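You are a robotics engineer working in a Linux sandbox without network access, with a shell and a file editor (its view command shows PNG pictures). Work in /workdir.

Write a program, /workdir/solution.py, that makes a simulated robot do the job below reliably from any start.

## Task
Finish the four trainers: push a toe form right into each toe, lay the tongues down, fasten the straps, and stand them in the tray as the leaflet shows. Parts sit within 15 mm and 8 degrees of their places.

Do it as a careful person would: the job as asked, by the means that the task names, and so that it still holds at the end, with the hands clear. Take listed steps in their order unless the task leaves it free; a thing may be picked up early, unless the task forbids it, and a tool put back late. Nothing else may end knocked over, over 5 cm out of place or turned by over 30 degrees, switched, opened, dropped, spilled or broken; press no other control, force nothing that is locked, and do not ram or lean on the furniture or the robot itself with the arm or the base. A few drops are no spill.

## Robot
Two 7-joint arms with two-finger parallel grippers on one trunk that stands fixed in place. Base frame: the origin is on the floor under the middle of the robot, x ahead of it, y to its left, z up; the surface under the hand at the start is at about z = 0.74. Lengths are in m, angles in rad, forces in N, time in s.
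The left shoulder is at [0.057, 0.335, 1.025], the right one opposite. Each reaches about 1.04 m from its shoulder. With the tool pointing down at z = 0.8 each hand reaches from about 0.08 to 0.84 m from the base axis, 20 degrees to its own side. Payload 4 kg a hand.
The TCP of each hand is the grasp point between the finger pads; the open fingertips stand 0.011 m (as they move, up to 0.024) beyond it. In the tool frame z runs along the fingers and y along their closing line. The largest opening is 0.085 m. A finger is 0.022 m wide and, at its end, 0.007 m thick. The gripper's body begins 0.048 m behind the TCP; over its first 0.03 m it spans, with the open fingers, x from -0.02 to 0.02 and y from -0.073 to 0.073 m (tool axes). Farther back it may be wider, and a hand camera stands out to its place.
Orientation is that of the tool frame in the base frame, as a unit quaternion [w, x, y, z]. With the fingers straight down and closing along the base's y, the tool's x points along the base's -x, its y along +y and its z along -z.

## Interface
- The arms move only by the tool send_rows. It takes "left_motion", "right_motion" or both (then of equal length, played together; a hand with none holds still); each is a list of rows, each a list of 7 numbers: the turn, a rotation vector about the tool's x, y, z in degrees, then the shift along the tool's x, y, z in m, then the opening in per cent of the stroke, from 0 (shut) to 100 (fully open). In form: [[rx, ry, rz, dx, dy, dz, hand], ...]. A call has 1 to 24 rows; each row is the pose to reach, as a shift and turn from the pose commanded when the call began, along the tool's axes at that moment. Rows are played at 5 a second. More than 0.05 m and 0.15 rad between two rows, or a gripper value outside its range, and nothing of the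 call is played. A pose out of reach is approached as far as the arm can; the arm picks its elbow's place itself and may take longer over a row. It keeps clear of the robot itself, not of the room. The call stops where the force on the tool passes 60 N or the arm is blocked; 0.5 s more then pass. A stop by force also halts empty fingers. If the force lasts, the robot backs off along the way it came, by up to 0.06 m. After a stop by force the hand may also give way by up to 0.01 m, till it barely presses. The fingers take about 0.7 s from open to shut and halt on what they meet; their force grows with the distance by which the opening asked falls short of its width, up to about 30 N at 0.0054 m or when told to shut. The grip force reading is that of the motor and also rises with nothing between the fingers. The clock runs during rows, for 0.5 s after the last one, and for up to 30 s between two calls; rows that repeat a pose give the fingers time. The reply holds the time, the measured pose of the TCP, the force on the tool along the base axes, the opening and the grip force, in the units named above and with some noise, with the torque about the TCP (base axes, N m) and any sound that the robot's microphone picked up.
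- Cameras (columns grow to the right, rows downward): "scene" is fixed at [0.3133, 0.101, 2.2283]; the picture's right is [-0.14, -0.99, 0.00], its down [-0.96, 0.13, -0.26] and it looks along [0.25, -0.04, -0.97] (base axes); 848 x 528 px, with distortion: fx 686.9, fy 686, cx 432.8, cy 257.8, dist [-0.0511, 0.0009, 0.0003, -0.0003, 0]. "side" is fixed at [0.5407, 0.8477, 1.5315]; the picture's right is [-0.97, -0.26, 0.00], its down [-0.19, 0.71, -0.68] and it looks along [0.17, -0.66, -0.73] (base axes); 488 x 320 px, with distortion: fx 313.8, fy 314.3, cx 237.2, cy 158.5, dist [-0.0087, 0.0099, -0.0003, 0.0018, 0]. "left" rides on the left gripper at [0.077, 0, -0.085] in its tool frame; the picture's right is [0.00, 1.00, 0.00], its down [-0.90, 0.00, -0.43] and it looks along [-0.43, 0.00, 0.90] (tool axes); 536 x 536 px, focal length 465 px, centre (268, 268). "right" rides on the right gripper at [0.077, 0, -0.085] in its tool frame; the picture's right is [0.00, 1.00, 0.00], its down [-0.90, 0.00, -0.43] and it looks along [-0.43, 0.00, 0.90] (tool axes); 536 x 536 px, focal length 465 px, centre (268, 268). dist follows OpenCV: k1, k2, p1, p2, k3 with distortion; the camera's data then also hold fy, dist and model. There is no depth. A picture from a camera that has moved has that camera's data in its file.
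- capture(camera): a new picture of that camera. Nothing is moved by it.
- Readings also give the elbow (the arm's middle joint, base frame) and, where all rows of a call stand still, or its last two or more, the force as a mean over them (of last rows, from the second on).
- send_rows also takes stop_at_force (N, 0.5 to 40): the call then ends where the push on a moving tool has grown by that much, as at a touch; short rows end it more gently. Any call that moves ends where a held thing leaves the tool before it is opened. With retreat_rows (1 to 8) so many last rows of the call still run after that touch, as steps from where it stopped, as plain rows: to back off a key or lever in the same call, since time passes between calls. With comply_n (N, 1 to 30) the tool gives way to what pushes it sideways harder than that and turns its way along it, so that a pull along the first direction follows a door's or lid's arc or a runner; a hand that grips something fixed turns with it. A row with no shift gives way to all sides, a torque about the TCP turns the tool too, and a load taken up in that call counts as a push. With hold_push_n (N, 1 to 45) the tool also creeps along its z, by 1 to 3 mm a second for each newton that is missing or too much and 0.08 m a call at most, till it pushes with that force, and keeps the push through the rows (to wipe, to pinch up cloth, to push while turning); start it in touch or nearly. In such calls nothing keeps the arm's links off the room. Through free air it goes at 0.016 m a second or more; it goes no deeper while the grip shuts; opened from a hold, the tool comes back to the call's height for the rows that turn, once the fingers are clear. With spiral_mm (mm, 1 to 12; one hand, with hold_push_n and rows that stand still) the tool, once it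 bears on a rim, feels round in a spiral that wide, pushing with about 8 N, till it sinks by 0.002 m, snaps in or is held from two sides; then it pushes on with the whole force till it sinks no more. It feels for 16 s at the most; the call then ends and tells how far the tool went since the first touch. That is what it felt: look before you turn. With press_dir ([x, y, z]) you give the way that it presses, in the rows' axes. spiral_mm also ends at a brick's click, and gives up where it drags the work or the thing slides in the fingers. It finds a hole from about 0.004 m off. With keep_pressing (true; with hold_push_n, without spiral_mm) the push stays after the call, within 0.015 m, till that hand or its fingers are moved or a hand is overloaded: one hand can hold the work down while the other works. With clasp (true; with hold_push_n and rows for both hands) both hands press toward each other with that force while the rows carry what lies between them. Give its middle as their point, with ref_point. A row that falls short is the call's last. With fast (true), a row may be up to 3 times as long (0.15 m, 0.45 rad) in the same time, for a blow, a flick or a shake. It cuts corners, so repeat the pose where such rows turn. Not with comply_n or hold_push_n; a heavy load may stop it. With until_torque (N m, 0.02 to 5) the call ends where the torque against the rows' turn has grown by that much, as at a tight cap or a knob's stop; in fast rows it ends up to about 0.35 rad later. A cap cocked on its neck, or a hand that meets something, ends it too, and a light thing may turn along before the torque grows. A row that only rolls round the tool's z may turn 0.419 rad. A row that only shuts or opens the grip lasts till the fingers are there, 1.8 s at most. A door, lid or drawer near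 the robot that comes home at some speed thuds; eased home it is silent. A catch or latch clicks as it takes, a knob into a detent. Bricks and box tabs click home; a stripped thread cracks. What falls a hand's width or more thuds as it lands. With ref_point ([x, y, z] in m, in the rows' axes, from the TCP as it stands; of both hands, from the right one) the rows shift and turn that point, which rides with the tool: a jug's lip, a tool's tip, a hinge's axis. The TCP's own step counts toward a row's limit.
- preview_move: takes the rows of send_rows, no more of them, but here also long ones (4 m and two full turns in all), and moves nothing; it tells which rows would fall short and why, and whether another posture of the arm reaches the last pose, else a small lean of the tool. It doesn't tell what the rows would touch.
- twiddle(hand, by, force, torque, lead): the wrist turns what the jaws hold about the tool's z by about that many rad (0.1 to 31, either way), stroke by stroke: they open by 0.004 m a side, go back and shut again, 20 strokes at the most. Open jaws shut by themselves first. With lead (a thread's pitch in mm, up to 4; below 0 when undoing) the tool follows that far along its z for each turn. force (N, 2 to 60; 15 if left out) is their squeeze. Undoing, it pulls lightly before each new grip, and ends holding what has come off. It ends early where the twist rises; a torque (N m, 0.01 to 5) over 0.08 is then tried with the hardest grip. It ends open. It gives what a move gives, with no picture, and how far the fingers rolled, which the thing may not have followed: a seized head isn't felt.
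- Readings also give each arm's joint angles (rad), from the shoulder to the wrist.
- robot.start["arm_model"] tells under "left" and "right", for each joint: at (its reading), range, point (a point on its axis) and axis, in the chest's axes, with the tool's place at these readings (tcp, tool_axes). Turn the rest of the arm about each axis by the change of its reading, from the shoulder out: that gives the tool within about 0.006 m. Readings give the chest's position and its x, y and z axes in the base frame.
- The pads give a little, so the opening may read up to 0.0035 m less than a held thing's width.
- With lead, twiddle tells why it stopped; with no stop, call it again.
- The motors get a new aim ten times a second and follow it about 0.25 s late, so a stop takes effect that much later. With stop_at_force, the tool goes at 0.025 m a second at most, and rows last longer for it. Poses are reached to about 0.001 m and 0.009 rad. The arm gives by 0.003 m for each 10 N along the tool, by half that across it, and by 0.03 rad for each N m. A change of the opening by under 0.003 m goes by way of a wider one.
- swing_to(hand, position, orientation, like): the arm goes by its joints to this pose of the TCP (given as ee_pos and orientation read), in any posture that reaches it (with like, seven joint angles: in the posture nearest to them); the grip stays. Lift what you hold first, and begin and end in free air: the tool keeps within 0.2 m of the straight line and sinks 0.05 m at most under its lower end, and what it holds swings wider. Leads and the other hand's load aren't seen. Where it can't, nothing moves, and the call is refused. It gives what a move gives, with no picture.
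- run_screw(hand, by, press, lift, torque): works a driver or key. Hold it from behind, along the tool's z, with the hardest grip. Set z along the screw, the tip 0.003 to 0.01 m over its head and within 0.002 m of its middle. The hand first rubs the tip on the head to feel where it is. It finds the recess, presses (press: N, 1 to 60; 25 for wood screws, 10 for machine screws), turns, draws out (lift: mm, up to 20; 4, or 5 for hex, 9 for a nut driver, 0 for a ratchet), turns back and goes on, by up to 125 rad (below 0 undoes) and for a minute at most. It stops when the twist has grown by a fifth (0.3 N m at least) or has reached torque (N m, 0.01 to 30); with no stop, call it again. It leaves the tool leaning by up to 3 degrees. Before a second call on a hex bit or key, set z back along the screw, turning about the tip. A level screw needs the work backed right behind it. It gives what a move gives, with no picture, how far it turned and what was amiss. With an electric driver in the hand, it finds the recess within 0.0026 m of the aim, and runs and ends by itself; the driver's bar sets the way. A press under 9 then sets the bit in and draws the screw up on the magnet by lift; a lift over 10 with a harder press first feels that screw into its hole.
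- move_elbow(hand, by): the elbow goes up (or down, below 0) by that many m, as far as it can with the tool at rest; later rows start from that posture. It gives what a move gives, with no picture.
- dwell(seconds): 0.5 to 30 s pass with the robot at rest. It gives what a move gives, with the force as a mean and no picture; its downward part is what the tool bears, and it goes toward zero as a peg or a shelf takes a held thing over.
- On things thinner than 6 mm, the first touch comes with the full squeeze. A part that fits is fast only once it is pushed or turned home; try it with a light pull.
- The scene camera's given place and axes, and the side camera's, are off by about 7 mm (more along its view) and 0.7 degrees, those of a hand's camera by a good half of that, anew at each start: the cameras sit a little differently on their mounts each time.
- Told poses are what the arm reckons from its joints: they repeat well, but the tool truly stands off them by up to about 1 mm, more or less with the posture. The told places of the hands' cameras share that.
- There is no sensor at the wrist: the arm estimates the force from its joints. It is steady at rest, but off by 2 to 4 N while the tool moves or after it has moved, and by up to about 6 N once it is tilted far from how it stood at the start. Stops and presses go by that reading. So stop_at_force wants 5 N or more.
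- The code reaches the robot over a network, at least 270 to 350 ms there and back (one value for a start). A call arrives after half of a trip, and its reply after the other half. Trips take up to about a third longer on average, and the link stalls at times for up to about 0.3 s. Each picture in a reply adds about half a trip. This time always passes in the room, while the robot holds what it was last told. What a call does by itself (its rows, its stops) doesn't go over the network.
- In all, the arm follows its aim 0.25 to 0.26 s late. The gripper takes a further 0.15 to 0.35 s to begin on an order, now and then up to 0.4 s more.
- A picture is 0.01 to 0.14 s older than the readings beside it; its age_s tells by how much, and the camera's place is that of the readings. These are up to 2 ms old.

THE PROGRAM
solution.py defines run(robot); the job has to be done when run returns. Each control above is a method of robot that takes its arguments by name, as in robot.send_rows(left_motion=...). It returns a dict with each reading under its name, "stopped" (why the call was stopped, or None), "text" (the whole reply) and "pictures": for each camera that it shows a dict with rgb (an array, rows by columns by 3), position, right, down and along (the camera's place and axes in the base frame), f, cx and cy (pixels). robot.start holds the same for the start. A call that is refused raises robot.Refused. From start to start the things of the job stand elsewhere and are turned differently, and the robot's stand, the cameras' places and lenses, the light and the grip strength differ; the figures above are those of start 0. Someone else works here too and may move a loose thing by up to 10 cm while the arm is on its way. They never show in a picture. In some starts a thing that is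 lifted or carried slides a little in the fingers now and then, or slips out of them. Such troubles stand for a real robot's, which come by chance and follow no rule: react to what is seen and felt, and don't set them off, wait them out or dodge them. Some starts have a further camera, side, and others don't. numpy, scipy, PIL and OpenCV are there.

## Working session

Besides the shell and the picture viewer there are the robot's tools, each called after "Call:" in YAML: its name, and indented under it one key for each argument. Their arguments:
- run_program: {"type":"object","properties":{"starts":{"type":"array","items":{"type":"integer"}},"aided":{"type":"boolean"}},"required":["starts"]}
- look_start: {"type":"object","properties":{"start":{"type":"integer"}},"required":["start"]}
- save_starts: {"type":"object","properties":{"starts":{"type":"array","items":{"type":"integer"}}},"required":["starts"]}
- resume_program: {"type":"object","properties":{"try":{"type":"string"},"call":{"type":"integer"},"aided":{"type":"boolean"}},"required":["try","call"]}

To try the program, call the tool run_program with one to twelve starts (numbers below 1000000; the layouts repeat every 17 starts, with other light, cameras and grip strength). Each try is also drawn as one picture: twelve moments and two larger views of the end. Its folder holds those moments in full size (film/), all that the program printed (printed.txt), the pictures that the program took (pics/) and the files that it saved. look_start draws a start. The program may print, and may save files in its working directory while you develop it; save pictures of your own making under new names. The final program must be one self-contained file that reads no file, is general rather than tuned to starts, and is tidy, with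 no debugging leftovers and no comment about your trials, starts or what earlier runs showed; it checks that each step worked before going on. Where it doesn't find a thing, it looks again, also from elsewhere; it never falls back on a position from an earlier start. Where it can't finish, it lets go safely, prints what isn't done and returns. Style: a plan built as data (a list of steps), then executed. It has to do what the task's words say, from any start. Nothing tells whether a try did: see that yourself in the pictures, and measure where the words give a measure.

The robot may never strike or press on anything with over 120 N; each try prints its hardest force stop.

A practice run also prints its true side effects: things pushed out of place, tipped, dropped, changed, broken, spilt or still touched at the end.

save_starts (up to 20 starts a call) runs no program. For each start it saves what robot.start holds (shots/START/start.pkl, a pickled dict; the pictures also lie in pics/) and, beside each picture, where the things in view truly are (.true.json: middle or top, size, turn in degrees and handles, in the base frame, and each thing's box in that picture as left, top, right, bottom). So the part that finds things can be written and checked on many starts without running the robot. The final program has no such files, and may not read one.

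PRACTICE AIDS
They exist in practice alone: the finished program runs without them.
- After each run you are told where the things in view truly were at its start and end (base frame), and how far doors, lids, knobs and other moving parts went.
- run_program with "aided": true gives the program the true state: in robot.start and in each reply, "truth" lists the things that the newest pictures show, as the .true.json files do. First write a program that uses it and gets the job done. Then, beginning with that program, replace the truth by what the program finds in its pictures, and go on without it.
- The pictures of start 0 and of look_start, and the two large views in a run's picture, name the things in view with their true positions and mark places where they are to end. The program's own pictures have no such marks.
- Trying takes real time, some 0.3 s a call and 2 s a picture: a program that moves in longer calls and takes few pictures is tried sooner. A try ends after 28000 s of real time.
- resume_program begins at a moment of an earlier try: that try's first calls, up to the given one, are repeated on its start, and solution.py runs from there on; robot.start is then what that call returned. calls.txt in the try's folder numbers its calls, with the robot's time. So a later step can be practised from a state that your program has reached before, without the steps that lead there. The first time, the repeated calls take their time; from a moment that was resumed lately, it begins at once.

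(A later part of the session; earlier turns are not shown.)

```bash
cd /workdir && ls && wc -l src/*.py dev/*.py && cat dev/build.sh
```

```text
dev
pics
runs
shots
solution.py
src
start0
v
   136 src/1_geometry.py
   132 src/2_shapes.py
   384 src/3_vision.py
   164 src/4_arms.py
   162 src/5_planner.py
   199 src/6_motions.py
    78 src/7_bench.py
   391 src/8_worker.py
    49 src/9_plan.py
    37 dev/cal.py
    17 dev/e1.py
    20 dev/e2.py
    26 dev/e3.py
    28 dev/e4.py
    31 dev/e5.py
    33 dev/e6.py
    27 dev/e7.py
    29 dev/env.py
    37 dev/geo.py
   140 dev/lib0.py
    76 dev/log.py
    14 dev/mont.py
    20 dev/plantest.py
  2230 total
#!/bin/bash
# build.sh [log] : concatenates src/ into solution.py, with the development logging if asked
cd /workdir; cat src/*.py > solution.py; for x in "$@"; do cat dev/$x.py >> solution.py; done; python3 -c "import ast;ast.parse(open('solution.py').read())" && wc -l solution.py
```

```bash
cd /workdir && cat src/1_geometry.py src/2_shapes.py
```

```text
"""Finish four trainers: toe forms in, tongues down, straps fastened, then into the tray.

The hand cameras find the things by fitting their known shapes to the pictures. Each motion is
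chosen from a family of tool poses that is checked for reach and for room, and each step of the
plan is checked by sight before the next one begins.

Poses are 4x4 matrices in metres, angles are in degrees. A thing's own frame has its origin under
its middle, x toward its toe or nose and z up; shapes are given in that frame in millimetres.
"""
import heapq
import itertools
import math
from dataclasses import dataclass, replace
from functools import lru_cache, partial

import cv2
import numpy as np
from scipy.optimize import least_squares
from scipy.spatial import cKDTree
from scipy.spatial.transform import Rotation

HANDS = ("left", "right")
TABLE_Z = 0.74
FULL_GAP = 0.085


class Setback(Exception):
    """Something did not work; the step it belongs to may be tried again."""


# ---------------------------------------------------------------------------------- geometry

def mm(*values):
    return np.array(values, float) / 1000


def turn(axis, degrees):
    c, s = math.cos(math.radians(degrees)), math.sin(math.radians(degrees))
    i, j = {"x": (1, 2), "y": (2, 0), "z": (0, 1)}[axis]
    matrix = np.eye(3)
    matrix[i, i], matrix[i, j], matrix[j, i], matrix[j, j] = c, -s, s, c
    return matrix


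def pose(position=(0, 0, 0), rotation=None):
    matrix = np.eye(4)
    matrix[:3, 3] = position
    if rotation is not None:
        matrix[:3, :3] = rotation
    return matrix


def level(x, y, yaw, z=0.0):
    return pose((x, y, z), turn("z", yaw))


def heading(frame):
    return math.degrees(math.atan2(frame[1, 0], frame[0, 0]))


def wrapped(degrees):
    return (degrees + 180) % 360 - 180


def inverse(frame):
    return pose(-frame[:3, :3].T @ frame[:3, 3], frame[:3, :3].T)


def carry(frame, points):
    return np.asarray(points) @ frame[:3, :3].T + frame[:3, 3]


def shifted(frame, x=0.0, y=0.0, z=0.0):
    return pose((x, y, z)) @ frame


def apart(a, b):
    """Level distance and difference of heading between two poses."""
    return math.dist(a[:2, 3], b[:2, 3]), abs(wrapped(heading(a) - heading(b)))


def aim(yaw=0.0, pitch=0.0, roll=0.0, spin=0.0):
    """Tool rotation: fingers down and camera ahead, then leaning ahead and to the left."""
    lean = turn("z", yaw) @ turn("x", roll) @ turn("y", -pitch)
    return lean @ turn("z", spin) @ np.diag([1.0, -1.0, -1.0])


def subdivided(start, goals, step, degrees=7.5):
    """Poses after start that lead through the goals in steps no larger than those given."""
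    poses = []
    for goal in goals:
        shift = goal[:3, 3] - start[:3, 3]
        twist = Rotation.from_matrix(start[:3, :3].T @ goal[:3, :3]).as_rotvec()
        count = max(1, math.ceil(np.linalg.norm(shift) / step),
                    math.ceil(math.degrees(np.linalg.norm(twist)) / degrees))
        shares = np.arange(1, count + 1)[:, None] / count
        turns = Rotation.from_rotvec(shares * twist).as_matrix()
        poses += [pose(start[:3, 3] + share * shift, start[:3, :3] @ part)
                  for share, part in zip(shares, turns)]
        start = goal
    return poses


def ring(half, z=None):
    """Closed outline in metres from its left half in millimetres."""
    left = np.array([row if z is None else (*row, z) for row in half], float) / 1000
    return np.vstack([left, left[::-1] * (1, -1, 1)])


def resampled(line, count):
    run = np.r_[0, np.cumsum(np.linalg.norm(np.diff(line, axis=0), axis=1))]
    marks = np.linspace(0, run[-1], count)
    return np.column_stack([np.interp(marks, run, column) for column in line.T])


def skin(*lines, spacing=0.008):
    """Points on the surface that spans the given lines."""
    length = max(np.linalg.norm(np.diff(line, axis=0), axis=1).sum() for line in lines)
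    lines = [resampled(line, math.ceil(length / spacing) + 1) for line in lines]
    points = [lines[0]]
    for lower, upper in zip(lines, lines[1:]):
        points += [np.linspace(a, b, math.ceil(math.dist(a, b) / spacing) + 1)[1:]
                   for a, b in zip(lower, upper)]
    return np.vstack(points)


def corners(boxes):
    """Corner points of boxes given as rows (x0, x1, y0, y1, z0, z1)."""
    picks = list(itertools.product((0, 1), (2, 3), (4, 5)))
    return np.asarray(boxes)[:, picks]


def ramp(value, low, high):
    return np.clip((value - low) / (high - low), 0, 1)


# ------------------------------------------------------------------------------------ shapes

SOLE = [(-113, 0), (-110, 15), (-100, 29), (-85, 37), (-65, 38), (-40, 38), (-10, 40), (20, 42),
        (50, 43), (80, 38), (100, 30), (114, 17), (121, 0)]
UPPER = [(-103, 0), (-98, 16), (-80, 28), (-50, 34), (-20, 38), (20, 39), (50, 38), (80, 32),
         (100, 22), (113, 0)]
COLLAR = [(-113, 0, 102), (-109, 11, 101), (-97, 19, 96), (-80, 23, 86), (-60, 28, 81),
          (-45, 31, 85), (-30, 33, 88), (-10, 33, 81), (10, 30, 73), (24, 17, 69), (30, 0, 68)]
OPENING = [(-104, 0, 102), (-100, 9, 99), (-80, 15, 86), (-60, 19, 81), (-45, 22, 85),
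           (-30, 25, 88), (-10, 26, 80), (5, 22, 73), (18, 14, 68), (24, 0, 66)]
INSOLE = [(-100, 0), (-98, 16), (-80, 26), (-50, 27), (-20, 28), (20, 33), (100, 30)]
TOE_MESH = [(68, 0, 57), (66, 11, 56), (58, 20, 56), (50, 26, 54), (70, 25, 51), (90, 19, 49),
            (102, 10, 48), (106, 0, 48)]
TONGUE = [(0, 0, 0), (-8, 22, 3), (-11, 27, 30), (-10, 27, 50), (-7, 16, 66), (-3, 0, 73)]
STRAP_OPEN = [(38, 62), (54, 80), (65, 111), (84, 130), (85, 150), (70, 173)]
STRAP_SHUT = [(39, 62), (34, 80), (20, 92), (0, 96), (-20, 92), (-34, 80), (-40, 60)]
FORM_SECTIONS = [(-57.5, 15.3, 39.2), (-45, 21.1, 38.8), (-30, 25.4, 37.7), (-15, 29.3, 36),
                 (0, 30.1, 33.5), (15, 29.8, 30.4), (30, 27.9, 26.8), (42, 23.3, 22.5),
                 (50, 17.5, 17.5), (55, 10.1, 10.4), (57.5, 5.1, 1.3)]
FORM_ARCHES = [np.array([mm(x, width * math.cos(t), height * abs(math.sin(t)) ** 1.22)
                         for t in np.linspace(0, math.pi, 11)])
               for x, width, height in FORM_SECTIONS]
TRAY_HALF = mm(131, 212)
TRAY_HEIGHT = 0.024
TRAY_FLOOR = 0.003
BAY_WIDTH = 0.104


def disc(x, z, radius):
    angles = np.linspace(0, 2 * math.pi, 12, endpoint=False)
    return np.array([mm(x + radius * math.cos(t), radius * math.sin(t), z) for t in angles])


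def rectangle(half_x, half_y, z):
    return np.array([(-half_x, -half_y, z), (half_x, -half_y, z), (half_x, half_y, z),
                     (-half_x, half_y, z), (-half_x, -half_y, z)])


def tongue_outline(down):
    return carry(pose(mm(31, 0, 68), turn("y", -60 if down else 0)), ring(TONGUE))


def strap_edges(side, shut):
    bends = STRAP_SHUT if shut else STRAP_OPEN
    return [np.array([mm(x, side * y, z) for y, z in bends]) for x in (-8, 14)]


@lru_cache(maxsize=None)
def shoe_surface(side, tongue_down, strapped):
    tongue = tongue_outline(tongue_down)
    half = len(tongue) // 2
    return np.vstack([skin(ring(SOLE, 3), ring(SOLE, 27), ring(UPPER, 45), ring(COLLAR)),
                      skin(tongue[:half], tongue[[0, half]], tongue[half:][::-1]),
                      skin(*strap_edges(side, strapped))])


@dataclass(eq=False)
class Thing:
    pose: np.ndarray

    def cloud(self):
        return carry(self.pose, self.surface)

    def __str__(self):
        return type(self).__name__.lower()


@dataclass(eq=False)
class Shoe(Thing):
    colour: str
    side: int  # where the strap is hinged: +1 (its left) on a right shoe, -1 on a left shoe
    filled: bool = False
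    tongue_down: bool = False
    strapped: bool = False

    @property
    def surface(self):
        return shoe_surface(self.side, self.tongue_down, self.strapped)

    def __str__(self):
        return f"{self.colour} {'right' if self.side > 0 else 'left'} trainer"


class Form(Thing):
    surface = skin(*FORM_ARCHES)


class Tray(Thing):
    """Its x runs along the bays, away from the wall that is labelled for the heels."""

    surface = np.vstack(
        [skin(rectangle(*TRAY_HALF, 0.008), rectangle(*TRAY_HALF, TRAY_HEIGHT),
              rectangle(*(TRAY_HALF - 0.004), TRAY_HEIGHT))]
        + [skin(np.array([(x, k * BAY_WIDTH, 0.012) for x in (-TRAY_HALF[0], TRAY_HALF[0])]))
           for k in (-1, 0, 1)])

    def bay(self, number):
        """Middle of a bay's floor, counted from the left as seen from the heel side."""
        return self.pose @ pose((0, (1.5 - number) * BAY_WIDTH, TRAY_FLOOR))

    def holds(self, point):
        return bool(np.all(np.abs(carry(inverse(self.pose), point)[:2]) < TRAY_HALF))


class Leaflet(Thing):
    """A card folded like a tent; its origin is the middle of its front edge."""

    edges = [mm((x, -210, z), (x, 210, z)) for x, z in ((0, 0), (170, 235), (220, 0))]
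    surface = skin(*edges, spacing=0.012)


def finger_reach(gap):
    """How far the fingertips stand beyond the TCP; they swing forward as they close."""
    return 0.011 + 0.95 * (math.sqrt(0.05715 ** 2 - (gap / 2 - 0.005) ** 2) - 0.0431)


def hand_boxes(gap):
    """The half y > 0 of the hand as boxes in the tool frame, from the fingertip to the wrist."""
    h, tip, wide = 500 * gap, 1000 * finger_reach(gap), gap / FULL_GAP
    return mm((-11, 11, h, h + 8, tip - 10, tip),
              (-11, 11, h, h + 14, tip - 40, tip - 10),
              (-14, 14, h, h + 22, tip - 46, tip - 38),
              (-20, 20, h, h + 31, tip - 60, tip - 45),
              (-20, 20, 0, 46 + 27 * wide, tip - 75, tip - 60),
              (-20, 20, 0, 62 + 11 * wide, -95, tip - 75),
              (-38, 38, 0, 42, -165, -65),
              (30, 100, 0, 24, -120, -80),
              (-60, -30, 0, 20, -120, -84),
              (40, 95, 0, 45, -168, -140),
              (-48, 48, 0, 48, -350, -140))
```

```bash
cd /workdir && cat src/3_vision.py
```

```text
# ------------------------------------------------------------------------------------ vision

CAMERA_MOUNT = pose((0.077, 0, -0.085), turn("y", -25.5) @ turn("z", 90))
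TABLE_TINT = np.float32([0.62, 1.0, 0.78])

# For each kind of patch in a thing's outline: how well each class of pixel speaks for it.
PATCHES = {
    "around": {},
    "leather": {"white": 1, "grey": 0.2, "blue": 0.5, "green": 0.5, "table": -1, "dark": -1},
    "blue": {"blue": 2, "table": -1, "dark": -1},
    "green": {"green": 2, "table": -0.5, "dark": -1},
    "lining": {"white": 0.5, "grey": 0.5, "table": -0.5, "dark": -0.3},
    "black": {"dark": 1, "white": -1, "grey": -1, "table": -1, "blue": -1, "green": -1},
    "sticker": {"white": 2, "grey": 2, "dark": -2},
    "tongue": {"white": 0.8, "grey": 0.4, "blue": 0.8, "green": 0.8, "table": -0.5},
    "strap": {"white": 0.5, "grey": 0.1, "table": -0.5, "dark": -0.5},
    "plain": {"white": 1, "grey": 1, "table": -1, "dark": -1},
}
PATCH_CODES = {name: code for code, name in enumerate(PATCHES, 1)}


@lru_cache(maxsize=None)
def shoe_patches(colour, side, tongue_down, strapped):
    rear, front = strap_edges(side, strapped)
    parts = [("leather", np.vstack([ring(SOLE, 3), ring(SOLE, 27), ring(UPPER, 45)]), "hull"),
             ("leather", np.vstack([ring(UPPER, 45), ring(COLLAR)]), "hull"),
             (colour, ring(TOE_MESH), "outline"),
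             ("lining", ring(OPENING), "outline"),
             ("black", ring(INSOLE, 24), "lining"),
             ("sticker", disc(-60, 24, 10), "black"),
             ("tongue", tongue_outline(tongue_down), "hull")]
    parts += [("strap", np.vstack([rear[i:i + 2], front[i:i + 2]]), "hull")
              for i in range(len(rear) - 1)]
    toe_inward = level(0, 0, 1.15 * side)
    return [(kind, carry(toe_inward, points), manner) for kind, points, manner in parts]


def patches(thing):
    """How a thing looks: (kind, points, how it is drawn or what it shows through), in order."""
    if isinstance(thing, Shoe):
        return shoe_patches(thing.colour, thing.side, thing.tongue_down, thing.strapped)
    if isinstance(thing, Form):
        shell = np.vstack(FORM_ARCHES)
        return [("around", shell * (1.2, 1.35, 1), "hull"), ("black", shell, "hull"),
                ("sticker", disc(-31, 37.5, 8), "outline")]
    if isinstance(thing, Tray):
        body = np.vstack([rectangle(*TRAY_HALF, TRAY_HEIGHT), rectangle(*(TRAY_HALF - 0.003), 0)])
        return [("around", body * (1.1, 1.06, 1), "hull"), ("plain", body, "hull")]
    return [("plain", np.vstack(thing.edges), "hull")]


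def classify(rgb):
    """Soft classes of the pixels; the table's own green serves to even out light and cast."""
    image = cv2.GaussianBlur(rgb.astype(np.float32), (0, 0), 1.0) + 8
    red, green, blue = np.log(image).transpose(2, 0, 1)
    cloth = (2 * green - red - blue > 0.55) & (green - blue > 0.15) & (image[..., 1] > 70)
    reference = np.median(image[cloth], 0) if cloth.mean() > 0.01 else 150 * TABLE_TINT
    image *= TABLE_TINT / reference
    red, green, blue = np.log(image).transpose(2, 0, 1)
    over_red, over_blue = green - red, green - blue
    cloth = (cloth & (image[..., 1] > 0.6) & (over_blue > 0.17)).astype(np.float32)
    light = ((cv2.blur(cloth * image[..., 1], (201, 201)) + 0.02)
             / (cv2.blur(cloth, (201, 201)) + 0.02))
    bright = image[..., 1] / light
    speckle = cv2.getStructuringElement(cv2.MORPH_ELLIPSE, (7, 7))
    dark = ramp(cv2.morphologyEx(bright, cv2.MORPH_OPEN, speckle), 0.62, 0.44)
    tinted = ramp(over_red, 0.17, 0.33) * (1 - dark)
    table = tinted * ramp(over_blue - 0.25 * over_red, -0.02, 0.05)
    mesh = ramp(over_blue, -0.10, -0.20) * (1 - dark - tinted)
    plain = 1 - dark - tinted - mesh
    white = plain * ramp(bright, 1.0, 1.35)
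    return {"dark": dark, "table": table, "green": tinted - table, "blue": mesh,
            "white": white, "grey": plain - white}, bright


def tool_of(shot):
    told = pose(shot["position"], np.column_stack([shot[k] for k in ("right", "down", "along")]))
    return told @ inverse(CAMERA_MOUNT)


def sight_pads(shots):
    """Points on the edges of the open pads (tool frame) and the directions in which they show."""
    tip, half = finger_reach(FULL_GAP), FULL_GAP / 2
    edges = [((-0.007, half, tip), (0.007, half, tip), -1),
             ((-0.011, half, tip - 0.005), (-0.011, half, tip - 0.028), -1),
             ((0.011, half + 0.0013, tip - 0.005), (0.011, half + 0.0013, tip - 0.022), 1)]
    spots = np.vstack([np.linspace(a, b, 16) * (1, s, 1) for a, b, _ in edges for s in (1, -1)])
    brighter = np.repeat([way * s for _, _, way in edges for s in (1, -1)], 16)
    greys = [np.log(shot["rgb"].astype(np.float32).mean(2) + 8) for shot in shots]
    focus, centre = shots[0]["f"], np.array([shots[0]["cx"], shots[0]["cy"]]) - 0.5

    def directions(changes):
        seen = carry(inverse(CAMERA_MOUNT), spots) - changes[:, None, :3]
        roll = changes[:, None, 3:] / 0.06 * (1, -1)
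        return (seen[..., :2] + roll * seen[..., 1::-1]) / seen[..., 2:]

    best = np.zeros(4)
    for step, count, rolls, blur in ((0.0012, 15, 0, 3), (0.0004, 4, 4, 1.5), (0.0001, 4, 4, 1)):
        slope = np.median([np.gradient(cv2.GaussianBlur(grey, (0, 0), blur), axis=1) * blur
                           for grey in greys], 0)
        span = range(-count, count + 1)
        grid = best + step * np.array(list(itertools.product(span, span, span,
                                                             range(-rolls, rolls + 1))))
        slopes = cv2.remap(slope, np.float32(directions(grid) * focus + centre), None,
                           cv2.INTER_LINEAR)
        best = grid[np.tanh(4 * brighter * slopes).mean(1).argmax()]
    return spots, directions(best[None])[0]


def matched_rays(shots):
    """For each pair of pictures: both tool poses and the rays to the features that they share."""
    sift, matcher = cv2.SIFT_create(contrastThreshold=0.02), cv2.BFMatcher()
    marked = []
    for shot in shots:
        marks, traits = sift.detectAndCompute(cv2.cvtColor(shot["rgb"], cv2.COLOR_RGB2GRAY), None)
        if len(marks) > 10:
            plane = (np.array([m.pt for m in marks]) + 0.25 - (shot["cx"], shot["cy"])) / shot["f"]
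            marked.append((tool_of(shot), np.column_stack([plane, np.ones(len(marks))]), traits))
    pairs = []
    for (tool_a, rays_a, traits_a), (tool_b, rays_b, traits_b) in itertools.combinations(marked, 2):
        sure = [(first.queryIdx, first.trainIdx)
                for first, second in matcher.knnMatch(traits_a, traits_b, k=2)
                if first.distance < 0.7 * second.distance]
        if len(sure) > 10 and math.dist(tool_a[:3, 3], tool_b[:3, 3]) > 0.05:
            in_a, in_b = np.array(sure).T
            pairs.append((tool_a, tool_b, rays_a[in_a], rays_b[in_b]))
    return pairs


def calibrate_mount(shots):
    """The camera's true pose on the hand: the pads show where they are and shared rays meet."""
    spots, shown = sight_pads(shots)
    pairs, focus = matched_rays(shots), shots[0]["f"]

    def mount(change):
        return CAMERA_MOUNT @ pose(change[:3], Rotation.from_rotvec(change[3:]).as_matrix())

    def misfit(change):
        seen = carry(inverse(mount(change)), spots)
        errors = [focus * (seen[:, :2] / seen[:, 2:] - shown).ravel(), change[3:] / 0.02]
        for tool_a, tool_b, rays_a, rays_b in pairs:
            link = inverse(tool_a @ mount(change)) @ tool_b @ mount(change)
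            normals = np.cross(link[:3, 3], rays_b @ link[:3, :3].T)
            errors.append(focus * (normals * rays_a).sum(1) / np.linalg.norm(normals, axis=1))
        return np.concatenate(errors)

    change = np.zeros(6)
    for tolerance in (8.0, 2.0, 0.6):
        change = least_squares(misfit, change, loss="cauchy", f_scale=tolerance, x_scale=0.005).x
    return mount(change)


class Picture:
    """A hand camera's picture, with the parts that the hand itself hides masked."""

    def __init__(self, shot, mount, gap):
        self.tool = tool_of(shot)
        self.camera = self.tool @ mount
        self.focus, self.centre = shot["f"], np.array([shot["cx"], shot["cy"]]) - 0.5
        self.classes, self.bright = classify(shot["rgb"])
        self.size = self.bright.shape
        hidden = np.zeros(self.size, np.uint8)
        for box, side in itertools.product(corners(hand_boxes(gap)[:4]), (1, -1)):
            self.fill(hidden, carry(self.tool, box * (1, side, 1)), 1)
        self.free = cv2.dilate(hidden, np.ones((13, 13))) == 0
        self.evidence = np.stack([np.zeros(self.size, np.float32)] + [
            sum((weight * self.classes[name] for name, weight in weights.items()),
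                np.zeros(self.size, np.float32)) for weights in PATCHES.values()])

    def project(self, points):
        seen = carry(inverse(self.camera), points)
        return seen[..., :2] / np.maximum(seen[..., 2:], 0.02) * self.focus + self.centre

    def ground(self, pixel, height):
        """Where a pixel's ray is at that height over the table."""
        ray = self.camera[:3, :3] @ np.r_[(pixel - self.centre) / self.focus, 1]
        return self.camera[:3, 3] + ray * (TABLE_Z + height - self.camera[2, 3]) / min(ray[2], -0.05)

    def sample(self, image, points):
        """The image at a grid of points, and which of them are in plain view."""
        u, v = np.float32(self.project(points)).transpose(2, 0, 1)
        return (cv2.remap(image, u, v, cv2.INTER_LINEAR),
                cv2.remap(np.float32(self.free), u, v, cv2.INTER_LINEAR) > 0.99)

    def fill(self, canvas, points, code, hull=True):
        outline = np.int32(np.round(self.project(points) * 16))
        cv2.fillPoly(canvas, [cv2.convexHull(outline) if hull else outline], code, shift=4)

    def draw(self, thing):
        canvas = np.zeros(self.size, np.uint8)
        for kind, points, manner in patches(thing):
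            points = carry(thing.pose, points)
            if manner in PATCH_CODES:
                layer = np.zeros_like(canvas)
                self.fill(layer, points, PATCH_CODES[manner])
                canvas[(layer == canvas) & (layer > 0)] = PATCH_CODES[kind]
            else:
                self.fill(canvas, points, PATCH_CODES[kind], manner == "hull")
        return canvas

    def besides(self, things):
        """Mask of what is hidden neither by the hand nor by these things."""
        covered = np.zeros(self.size, np.uint8)
        for thing in things:
            covered |= self.draw(thing) > PATCH_CODES["around"]
        return self.free & (cv2.dilate(covered, np.ones((5, 5))) == 0)

    def score(self, thing, mask):
        canvas = (self.draw(thing) * mask).ravel()
        pixels = np.flatnonzero(canvas)
        return float(self.evidence.reshape(len(self.evidence), -1)[canvas[pixels], pixels].sum())

    def share(self, canvas, kind, *names):
        """The part of a drawn patch that is of the named classes; None where it is not in view."""
        patch = canvas == PATCH_CODES[kind]
        if patch.sum() < 40:
            return None
        return float(sum(self.classes[name][patch].mean() for name in names))

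    def in_view(self, thing, mask):
        u, v = np.float32(self.project(thing.cloud()[None, ::5])).transpose(2, 0, 1)
        return float(cv2.remap(np.float32(mask), u, v, cv2.INTER_NEAREST).mean())

    def blobs(self, image, mask, height, least_area):
        """Middles of the blobs of a class that cover at least that area, largest first."""
        solid = cv2.morphologyEx(np.uint8((image > 0.5) & mask), cv2.MORPH_OPEN, np.ones((7, 7)))
        _, _, stats, middles = cv2.connectedComponentsWithStats(solid)
        found = []
        for pixels, middle in zip(stats[1:, cv2.CC_STAT_AREA], middles[1:]):
            place = self.ground(middle, height)
            area = pixels * (carry(inverse(self.camera), place)[2] / self.focus) ** 2
            if area > least_area:
                found.append((area, place))
        return [place for _, place in sorted(found, key=lambda entry: -entry[0])]


def likeness(thing, picture, mask):
    """From 0 to 1: how well the least convincing visible patch of a thing matches."""
    if isinstance(thing, Shoe):
        tests = [(thing.colour, thing.colour), ("black", "dark"),
                 ("leather", "white", "grey", thing.colour)]
    elif isinstance(thing, Form):
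        tests = [("black", "dark"), ("around", "table", "grey", "white")]
    else:
        tests = [("plain", "white", "grey"), ("around", "table", "dark")]
    canvas = picture.draw(thing) * mask
    shares = [picture.share(canvas, *test) for test in tests]
    return min((share for share in shares if share is not None), default=0.0)


def slide_on_table(x, y, swing):
    return level(x, y, math.degrees(swing))


def fit(thing, views, first=0.008, last=0.0004, change=slide_on_table):
    """Move a copy of a thing till it best explains the views (picture, mask); with its score."""
    lever = 0.6 * np.abs(thing.surface).max()
    moves = [np.array(move) * sign for sign in (1, -1)
             for move in ((1, 0, 0), (0, 1, 0), (0, 0, 1), (0, 0.7, 0.7), (0, 0.7, -0.7))]

    def score(candidate):
        return sum(picture.score(candidate, mask) for picture, mask in views)

    best, step = score(thing), first
    for _ in range(60):
        before = best
        for x, y, swing in np.array(moves) * step:
            candidate = replace(thing, pose=thing.pose @ change(x, y, swing / lever))
            value = score(candidate)
            if value > best:
                best, thing = value, candidate
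        if best == before:
            step /= 2
            if step < last:
                break
    return best, thing


def best_fit(guesses, views, keep=2, first=0.008):
    guesses = sorted(guesses, key=lambda guess: -sum(p.score(guess, mask) for p, mask in views))
    rough = [fit(guess, views, first, 0.002) for guess in guesses[:keep]]
    return fit(max(rough, key=lambda entry: entry[0])[1], views, 0.001)[1]


def poses_around(place, offset, turns, z=TABLE_Z):
    """Poses of every heading that put a thing's point (offset, 0) at a place."""
    return [level(*place[:2], yaw, z) @ pose((-offset, 0, 0)) for yaw in turns]


def find_shoes(picture, kinds, others=()):
    """Upright shoes in a picture, each a copy of that one of the kinds which it resembles most."""
    found = []
    for colour in sorted({kind.colour for kind in kinds}):
        for toe in picture.blobs(picture.classes[colour], picture.besides(others), 0.052, 0.0008):
            mask = picture.besides([*others, *found])
            guesses = [replace(kind, pose=frame) for kind in kinds if kind.colour == colour
                       for frame in poses_around(toe, 0.081, range(0, 360, 12))]
            shoe = best_fit(guesses, [(picture, mask)], keep=3)
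            if picture.in_view(shoe, mask) > 0.55 and likeness(shoe, picture, mask) > 0.6:
                found.append(shoe)
    return found


def find_forms(picture, tray, others=()):
    found = []
    for middle in picture.blobs(picture.classes["dark"], picture.besides(others), 0.02, 0.002):
        floor = TABLE_Z + (TRAY_FLOOR if tray and tray.holds(middle) else 0)
        for _ in range(2):
            mask = picture.besides([*others, *found])
            guesses = [Form(frame) for frame in poses_around(middle, 0, range(0, 360, 20), floor)]
            form = best_fit(guesses, [(picture, mask)], keep=3, first=0.016)
            if picture.in_view(form, mask) < 0.6 or likeness(form, picture, mask) < 0.72:
                break
            found.append(form)
    return found


def plain_blobs(views, height, least_area):
    return [middle for picture, mask in views for middle in picture.blobs(
        picture.classes["grey"] + picture.classes["white"], mask, height, least_area)]


def find_tray(pictures, others):
    views = [(picture, picture.besides(others)) for picture in pictures]
    guesses = [Tray(frame) for middle in plain_blobs(views, TRAY_HEIGHT, 0.02)
               for frame in poses_around(middle, 0, range(-90, 90, 15))]
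    guesses = [guess for guess in guesses if any(p.in_view(guess, p.free) > 0.6 for p in pictures)]
    if guesses:
        tray = best_fit(guesses, views, keep=3, first=0.032)
        if any(picture.in_view(tray, picture.free) > 0.6 and likeness(tray, picture, mask) > 0.75
               for picture, mask in views):
            return tray
    return None


def find_leaflet(pictures, table, others):
    views = [(picture, picture.besides(others)) for picture in pictures]
    guesses = [Leaflet(frame) for middle in plain_blobs(views, 0.055, 0.015)
               if table.right < middle[1] < table.left and middle[0] > table.front
               for frame in poses_around(middle, 0.04, (-15, 0, 15))]
    return best_fit(guesses, views, first=0.032) if guesses else None


@dataclass
class Table:
    front: float
    right: float
    left: float

    def bears(self, points):
        x, y = points[:, 0], points[:, 1]
        return x.min() > self.front + 0.01 and y.min() > self.right and y.max() < self.left


def find_table(pictures):
    """The table's edges: where its green ends, seen from above, with a drop in brightness."""
    step = 0.002
    xs, ys = np.arange(0.3, 1.05, step), np.arange(-1.0, 1.0, step)
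    grid = np.stack(np.meshgrid(xs, ys, TABLE_Z, indexing="ij"), -1)[:, :, 0]
    layers = [picture.sample(picture.classes["table"] * np.minimum(picture.bright, 1) ** 2, grid)
              for picture in pictures]
    cloth = np.max([values * seen for values, seen in layers], 0)

    def span(profile, places):
        inside = np.flatnonzero(profile > 0.65)
        if not len(inside):
            raise Setback("the table is not in view")
        return places[inside[0]], places[inside[-1]]

    return Table(span(np.percentile(cloth, 92, axis=1), xs)[0],
                 *span(np.percentile(cloth, 85, axis=0), ys))


def label_contrast(picture, tray):
    """How much brighter the middle of the tray's heel wall is than the rest; None if unseen."""
    ys, zs = np.arange(-0.09, 0.091, 0.003), np.arange(0.003, 0.018, 0.001)
    wall = np.stack(np.meshgrid(0.002 - TRAY_HALF[0], ys, zs, indexing="ij"), -1)[0]
    values, seen = picture.sample(picture.bright, carry(tray.pose, wall))
    if seen.mean() < 0.95:
        return None
    columns = values.mean(1)
    return float(np.median(columns[np.abs(ys) < 0.04]) / np.median(columns[np.abs(ys) > 0.052]))
```

```bash
cd /workdir && cat src/4_arms.py src/5_planner.py
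```

```text
# -------------------------------------------------------------------------------------- arms

class Arm:
    """Kinematics of one arm. Joint angles are in radians, a row for each of several postures."""

    def __init__(self, start, side):
        model = start["arm_model"][side]
        chest = pose(start["chest position"], np.array(start["chest axes"]).T)
        self.at, (self.low, self.high) = np.array(model["at"]), np.array(model["range"]).T
        self.points = carry(chest, model["point"])
        self.axes = np.array(model["axis"]) @ chest[:3, :3].T
        self.axes /= np.linalg.norm(self.axes, axis=1, keepdims=True)
        self.tool = chest @ pose(model["tcp"], np.array(model["tool_axes"]).T)
        self.screws = np.zeros((7, 4, 4))
        self.screws[:, :3, :3] = np.cross(np.eye(3), self.axes[:, None])
        self.screws[:, :3, 3] = np.cross(self.points, self.axes)
        (self.upright,), (joints,), (axes,) = self.forward(np.zeros((1, 7)))
        self.senses = np.sign(axes[range(7), [2, 1, 2, 1, 2, 1, 2]])
        self.shoulder = np.r_[joints[0, :2], joints[1, 2]]
        self.upper, self.fore, self.wrist = np.diff([*joints[[1, 3, 5], 2], self.upright[2, 3]])
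        self.reach = self.upper + self.fore - 0.007

    def forward(self, angles):
        change = (angles - self.at)[..., None, None]
        links = (np.eye(4) + np.sin(change) * self.screws
                 + (1 - np.cos(change)) * (self.screws @ self.screws))
        frames = np.stack(list(itertools.accumulate(links.swapaxes(0, 1), np.matmul)), 1)
        joints = (frames[..., :3, :3] @ self.points[..., None])[..., 0] + frames[..., :3, 3]
        axes = (frames[..., :3, :3] @ self.axes[..., None])[..., 0]
        return frames[:, -1] @ self.tool, joints, axes

    def toward(self, angles, goal, rounds):
        """Least change of the joints that brings the tool to a pose, and what is still amiss."""
        for _ in range(rounds):
            tool, joints, axes = self.forward(angles)
            error = np.hstack([goal[:3, 3] - tool[:, :3, 3],
                               0.15 * np.cross(tool[:, :3, :3], goal[None, :3, :3], axis=1).sum(2)])
            slopes = np.dstack([np.cross(axes, tool[:, None, :3, 3] - joints), 0.3 * axes])
            gram = slopes.swapaxes(1, 2) @ slopes + 5e-5 * np.eye(6)
            change = (slopes @ np.linalg.solve(gram, error[..., None]))[..., 0]
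            change /= np.maximum(1, np.abs(change).max(1, keepdims=True) / 0.2)
            angles = np.clip(angles + change, self.low, self.high)
        return angles, np.linalg.norm(error, axis=1)

    def wrist_offset(self, tool):
        return tool[:3, 3] - self.wrist * tool[:3, 2] - self.shoulder

    def reaches(self, tool):
        return 0.30 < np.linalg.norm(self.wrist_offset(tool)) <= self.reach

    def drawn_in(self, tool, spare=0.002):
        """The pose, moved level toward the shoulder if it is out of reach."""
        offset = self.wrist_offset(tool)
        most = math.sqrt(max((self.reach - spare) ** 2 - offset[2] ** 2, 0))
        return shifted(tool, *offset[:2] * min(0, most / np.linalg.norm(offset[:2]) - 1))

    def bearing(self, place):
        return math.degrees(math.atan2(place[1] - self.shoulder[1], place[0] - self.shoulder[0]))

    def postures(self, tool):
        """Postures for a pose, with the elbow swung to several places and the wrist either way."""
        offset = self.wrist_offset(tool)
        distance = np.linalg.norm(offset)
        ahead = offset / distance
        aside = np.cross((0, 0, 1), ahead) / np.linalg.norm(ahead[:2])
        along = (self.upper ** 2 - self.fore ** 2 + distance ** 2) / (2 * distance)
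        out = math.sqrt(max(self.upper ** 2 - along ** 2, 1e-4))

        def point_at(frame, direction, sign=None):
            x, y, z = frame.T @ direction
            sign = sign or math.copysign(1, x)
            twist, bend = math.atan2(sign * y, sign * x), sign * math.atan2(math.hypot(x, y), z)
            return [twist, bend], frame @ Rotation.from_euler("ZY", (twist, bend)).as_matrix()

        seeds = []
        for swing, sign in itertools.product(np.radians([0, 12, -12, 25, -25, 45, -45]), (1, -1)):
            elbow = along * ahead + out * (math.cos(swing) * np.cross(ahead, aside)
                                           + math.sin(swing) * aside)
            shoulder_angles, frame = point_at(np.eye(3), elbow)
            elbow_angles, frame = point_at(frame, offset - elbow, 1)
            wrist_angles, frame = point_at(frame, tool[:3, 2], sign)
            spin = math.radians(heading(frame.T @ tool[:3, :3] @ self.upright[:3, :3].T))
            seeds.append(self.senses * (shoulder_angles + elbow_angles + wrist_angles + [spin]))
        angles, error = self.toward(np.clip(seeds, self.low, self.high), tool, 8)
        return angles[error < 0.0005]

    def follow(self, angles, path):
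        """Joint angles (posture, step, joint) along a path, for the postures that can keep to it."""
        trail, worst = [angles], np.zeros(len(angles))
        for goal in path:
            angles, error = self.toward(angles, goal, 3)
            trail.append(angles)
            worst = np.maximum(worst, error)
        return np.stack(trail, 1)[worst < 0.001]


class Hand:
    """One arm with its gripper and camera, as the robot's controls drive them."""

    def __init__(self, robot, side):
        self.robot, self.side, self.arm = robot, side, Arm(robot.start, side)
        self.mount = CAMERA_MOUNT
        self.rest = pose(self.arm.shoulder + (0.38, 0, 0.07), aim(pitch=10))
        self.load = None  # the held thing, posed in the tool frame
        self.read(robot.start)
        self.asked_pose, self.asked_gap = self.pose, self.gap

    def read(self, reply):
        w, x, y, z = reply[f"{self.side}_orientation"]
        self.pose = pose(reply[f"{self.side}_ee_pos"], Rotation.from_quat((x, y, z, w)).as_matrix())
        self.gap = float(np.clip(reply[f"{self.side}_finger_gap"], 0, FULL_GAP))
        self.angles = np.array(reply[f"{self.side}_joint angles"])

    def move(self, goals, step=0.03, touch=None):
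        """Go through the poses. False if the tool was stopped, as by a touch of that force."""
        path = subdivided(self.asked_pose, goals, step, min(7.5, 600 * step))
        options = {"stop_at_force": touch} if touch else {}
        for first in range(0, len(path), 24):
            part = path[first:first + 24]
            rows = [np.r_[Rotation.from_matrix(change[:3, :3]).as_rotvec(degrees=True),
                          change[:3, 3], 100 * self.asked_gap / FULL_GAP].tolist()
                    for change in inverse(self.asked_pose) @ np.array(part)]
            reply = self.robot.send_rows(**{f"{self.side}_motion": rows}, **options)
            self.read(reply)
            if reply["stopped"] or "out of reach" in reply["text"]:
                self.asked_pose = self.pose
                if reply["stopped"] or math.dist(self.pose[:3, 3], part[-1][:3, 3]) > 0.003:
                    return False
            else:
                self.asked_pose = part[-1]
        return True

    def must_move(self, goals, step=0.03, touch=None):
        if not self.move(goals, step, touch):
            raise Setback(f"the {self.side} hand was stopped on its way")

    def set_gap(self, gap):
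        gap = min(gap, FULL_GAP)
        if abs(gap - self.asked_gap) > 0.001:
            self.asked_gap = gap
            self.move([self.asked_pose] * 3)

    def swing(self, goal, posture):
        x, y, z, w = Rotation.from_matrix(goal[:3, :3]).as_quat().tolist()
        try:
            reply = self.robot.swing_to(hand=self.side, position=goal[:3, 3].tolist(),
                                        orientation=[w, x, y, z], like=posture.tolist())
        except self.robot.Refused:
            return False
        self.read(reply)
        self.asked_pose = self.pose if reply["stopped"] else goal
        return not reply["stopped"]

    def capture(self):
        return self.robot.capture(camera=self.side)["pictures"][self.side]

    def picture(self):
        return Picture(self.capture(), self.mount, self.gap)

    def held(self):
        """The held thing where it is now, in a list that is empty if there is none."""
        return [replace(self.load, pose=self.pose @ self.load.pose)] if self.load else []


# ---------------------------------------------------------------------------------- planning

SAFE_Z = TABLE_Z + 0.215
WALL_GAP = 0.012  # beyond the table's sides everything counts as wall
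LEAST_ROOM = 0.002
AMPLE_ROOM = 0.012


@dataclass
class Leg:
    goals: list
    gap: float
    work: Thing = None  # what the fingers, but not the rest of the hand, may touch
    load: Thing = None  # what is carried clear of everything, posed in the tool frame


@dataclass
class Motion:
    cost: float
    hand: Hand
    legs: list
    purpose: object = None
    entry: np.ndarray = None
    posture: np.ndarray = None


@lru_cache(maxsize=None)
def hand_shape(gap):
    boxes = hand_boxes(gap)
    outline = corners(boxes).reshape(-1, 3)
    return np.float32(boxes), np.vstack([outline, outline * (1, -1, 1)])


def distance_to_boxes(tools, boxes, cloud):
    local = np.float32((cloud - tools[:, None, :3, 3]) @ tools[:, :3, :3]).reshape(-1, 3)
    local[:, 1] = np.abs(local[:, 1])
    low, high = boxes[:, ::2], boxes[:, 1::2]
    near = local[np.all((local > low.min(0) - AMPLE_ROOM) & (local < high.max(0) + AMPLE_ROOM), 1)]
    outside = np.maximum(0, np.maximum(low - near[:, None], near[:, None] - high))
    return math.sqrt((outside ** 2).sum(2).min(initial=AMPLE_ROOM ** 2))


class Planner:
    """Chooses among motions, given the things that they have to keep clear of."""

    def __init__(self, table, things):
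        self.right, self.left = table.right - WALL_GAP, table.left + WALL_GAP
        self.cloud = np.vstack([np.zeros((1, 3))] + [thing.cloud() for thing in things])
        self.tree = cKDTree(self.cloud)

    def wall_room(self, points):
        return min(points[..., 1].min() - self.right, self.left - points[..., 1].max())

    def room_for(self, points):
        nearest = self.tree.query(points.reshape(-1, 3), distance_upper_bound=0.02)[0].min()
        return min(nearest - 0.003, self.wall_room(points), AMPLE_ROOM)

    def room(self, tools, leg):
        tools = np.array(tools)
        boxes, outline = hand_shape(leg.gap)

        def swept(points):
            return points @ tools[:, :3, :3].swapaxes(1, 2) + tools[:, None, :3, 3]

        points = swept(outline)
        low, high = points.min((0, 1)) - AMPLE_ROOM, points.max((0, 1)) + AMPLE_ROOM
        if points[..., 2].min() < TABLE_Z + 0.001 or self.wall_room(points) < LEAST_ROOM:
            return 0
        if leg.work and distance_to_boxes(tools, boxes[3:], leg.work.cloud()) == 0:
            return 0
        near = self.cloud[np.all((self.cloud > low) & (self.cloud < high), 1)]
        room = min(self.wall_room(points), distance_to_boxes(tools, boxes, near))
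        if leg.load and room >= LEAST_ROOM:
            room = min(room, self.room_for(swept(leg.load.cloud()[::2])))
        return room

    def raised(self, hand, tool, leg):
        """The pose, lifted over everything on the table and kept well off the walls."""
        points = carry(tool, np.vstack([hand_shape(leg.gap)[1]]
                                       + ([leg.load.cloud()] if leg.load else [])))
        aside = (max(0, self.right + 0.03 - points[:, 1].min())
                 + min(0, self.left - 0.03 - points[:, 1].max()))
        rise = max(0, SAFE_Z - points[:, 2].min())
        return hand.arm.drawn_in(shifted(tool, 0, aside, rise), 0.012)

    def strain(self, arm, trails):
        """How unwelcome each trail of joint angles is; infinite where the arm would not fit."""
        joints = arm.forward(trails.reshape(-1, 7))[1].reshape(*trails.shape, 3)
        ys = joints[:, :, [3, 5], 1]
        wall = np.minimum(ys - self.right, self.left - ys).min((1, 2)) - 0.058
        slack = np.minimum(trails - arm.low, arm.high - trails).min(1)
        fastest = np.abs(np.diff(trails, axis=1)).max((1, 2), initial=0)
        cost = (4 * (np.maximum(0, 0.45 - slack) ** 2).sum(1) + 3 * ramp(wall, 0.04, 0) ** 2
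                + 10 * np.maximum(0, fastest - 0.25)
                + (trails ** 2).mean(1) @ (0.03, 0, 0.1, 0, 0.15, 0, 0.03))
        fits = (wall > 0) & (slack.min(1) > 0.06) & (joints[:, :, 3, 2].min(1) > SAFE_Z + 0.05)
        return np.where(fits, cost, np.inf)

    def posture_for(self, hand, entry, path):
        """The best posture in which to begin a path, with its cost."""
        trails = hand.arm.follow(hand.arm.postures(entry), path)
        if not len(trails):
            return math.inf, None
        costs = self.strain(hand.arm, trails)
        choice = (costs + 0.02 * ((trails[:, 0] - hand.angles) ** 2).sum(1)).argmin()
        return costs[choice], trails[choice, 0]

    def swing_is_clear(self, hand, posture):
        trail = np.linspace(hand.angles, posture, 16)[1:]
        return (self.room(hand.arm.forward(trail)[0], Leg([], hand.gap, load=hand.load)) > 0
                and np.isfinite(self.strain(hand.arm, trail[None, 2:])[0]))

    def rough_cost(self, motion):
        """The cost as far as the given poses alone tell it."""
        arm = motion.hand.arm
        if not all(arm.reaches(goal) for leg in motion.legs for goal in leg.goals):
            return math.inf
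        return motion.cost + self.crowding((leg.goals, leg) for leg in motion.legs)

    def crowding(self, stretches):
        least = AMPLE_ROOM
        for tools, leg in stretches:
            least = min(least, self.room(tools, leg))
            if least < LEAST_ROOM:
                return math.inf
        return 3 * ramp(least, AMPLE_ROOM, LEAST_ROOM) ** 2

    def complete(self, motion):
        """The motion with its way in from above, a last leg back up, its posture and full cost."""
        hand, first, last = motion.hand, motion.legs[0], motion.legs[-1]
        entry = self.raised(hand, first.goals[0], first)
        legs = motion.legs + [replace(last, goals=[self.raised(hand, last.goals[-1], last)])]
        starts = [entry] + [leg.goals[-1] for leg in legs]
        cost = motion.cost + self.crowding((subdivided(start, leg.goals, 0.012, 5), leg)
                                           for start, leg in zip(starts, legs))
        if math.isinf(cost):
            return replace(motion, cost=cost)
        path = subdivided(entry, [goal for leg in legs for goal in leg.goals], 0.03)
        strain, posture = self.posture_for(hand, entry, path)
        return replace(motion, cost=cost + strain, legs=legs, entry=entry, posture=posture)

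    def ranked(self, motions):
        """The feasible motions, roughly the cheapest first; each is worked out only when due."""
        queue = [(motion.cost, number, 0, motion) for number, motion in enumerate(motions)]
        heapq.heapify(queue)
        while queue:
            cost, number, stage, motion = heapq.heappop(queue)
            if stage == 2:
                yield motion
                continue
            if stage == 0:
                cost = self.rough_cost(motion)
            else:
                motion = self.complete(motion)
                cost = motion.cost - 0.3
            if math.isfinite(cost):
                heapq.heappush(queue, (cost, number, stage + 1, motion))

    def best(self, motions):
        return next(self.ranked(motions), None)
```

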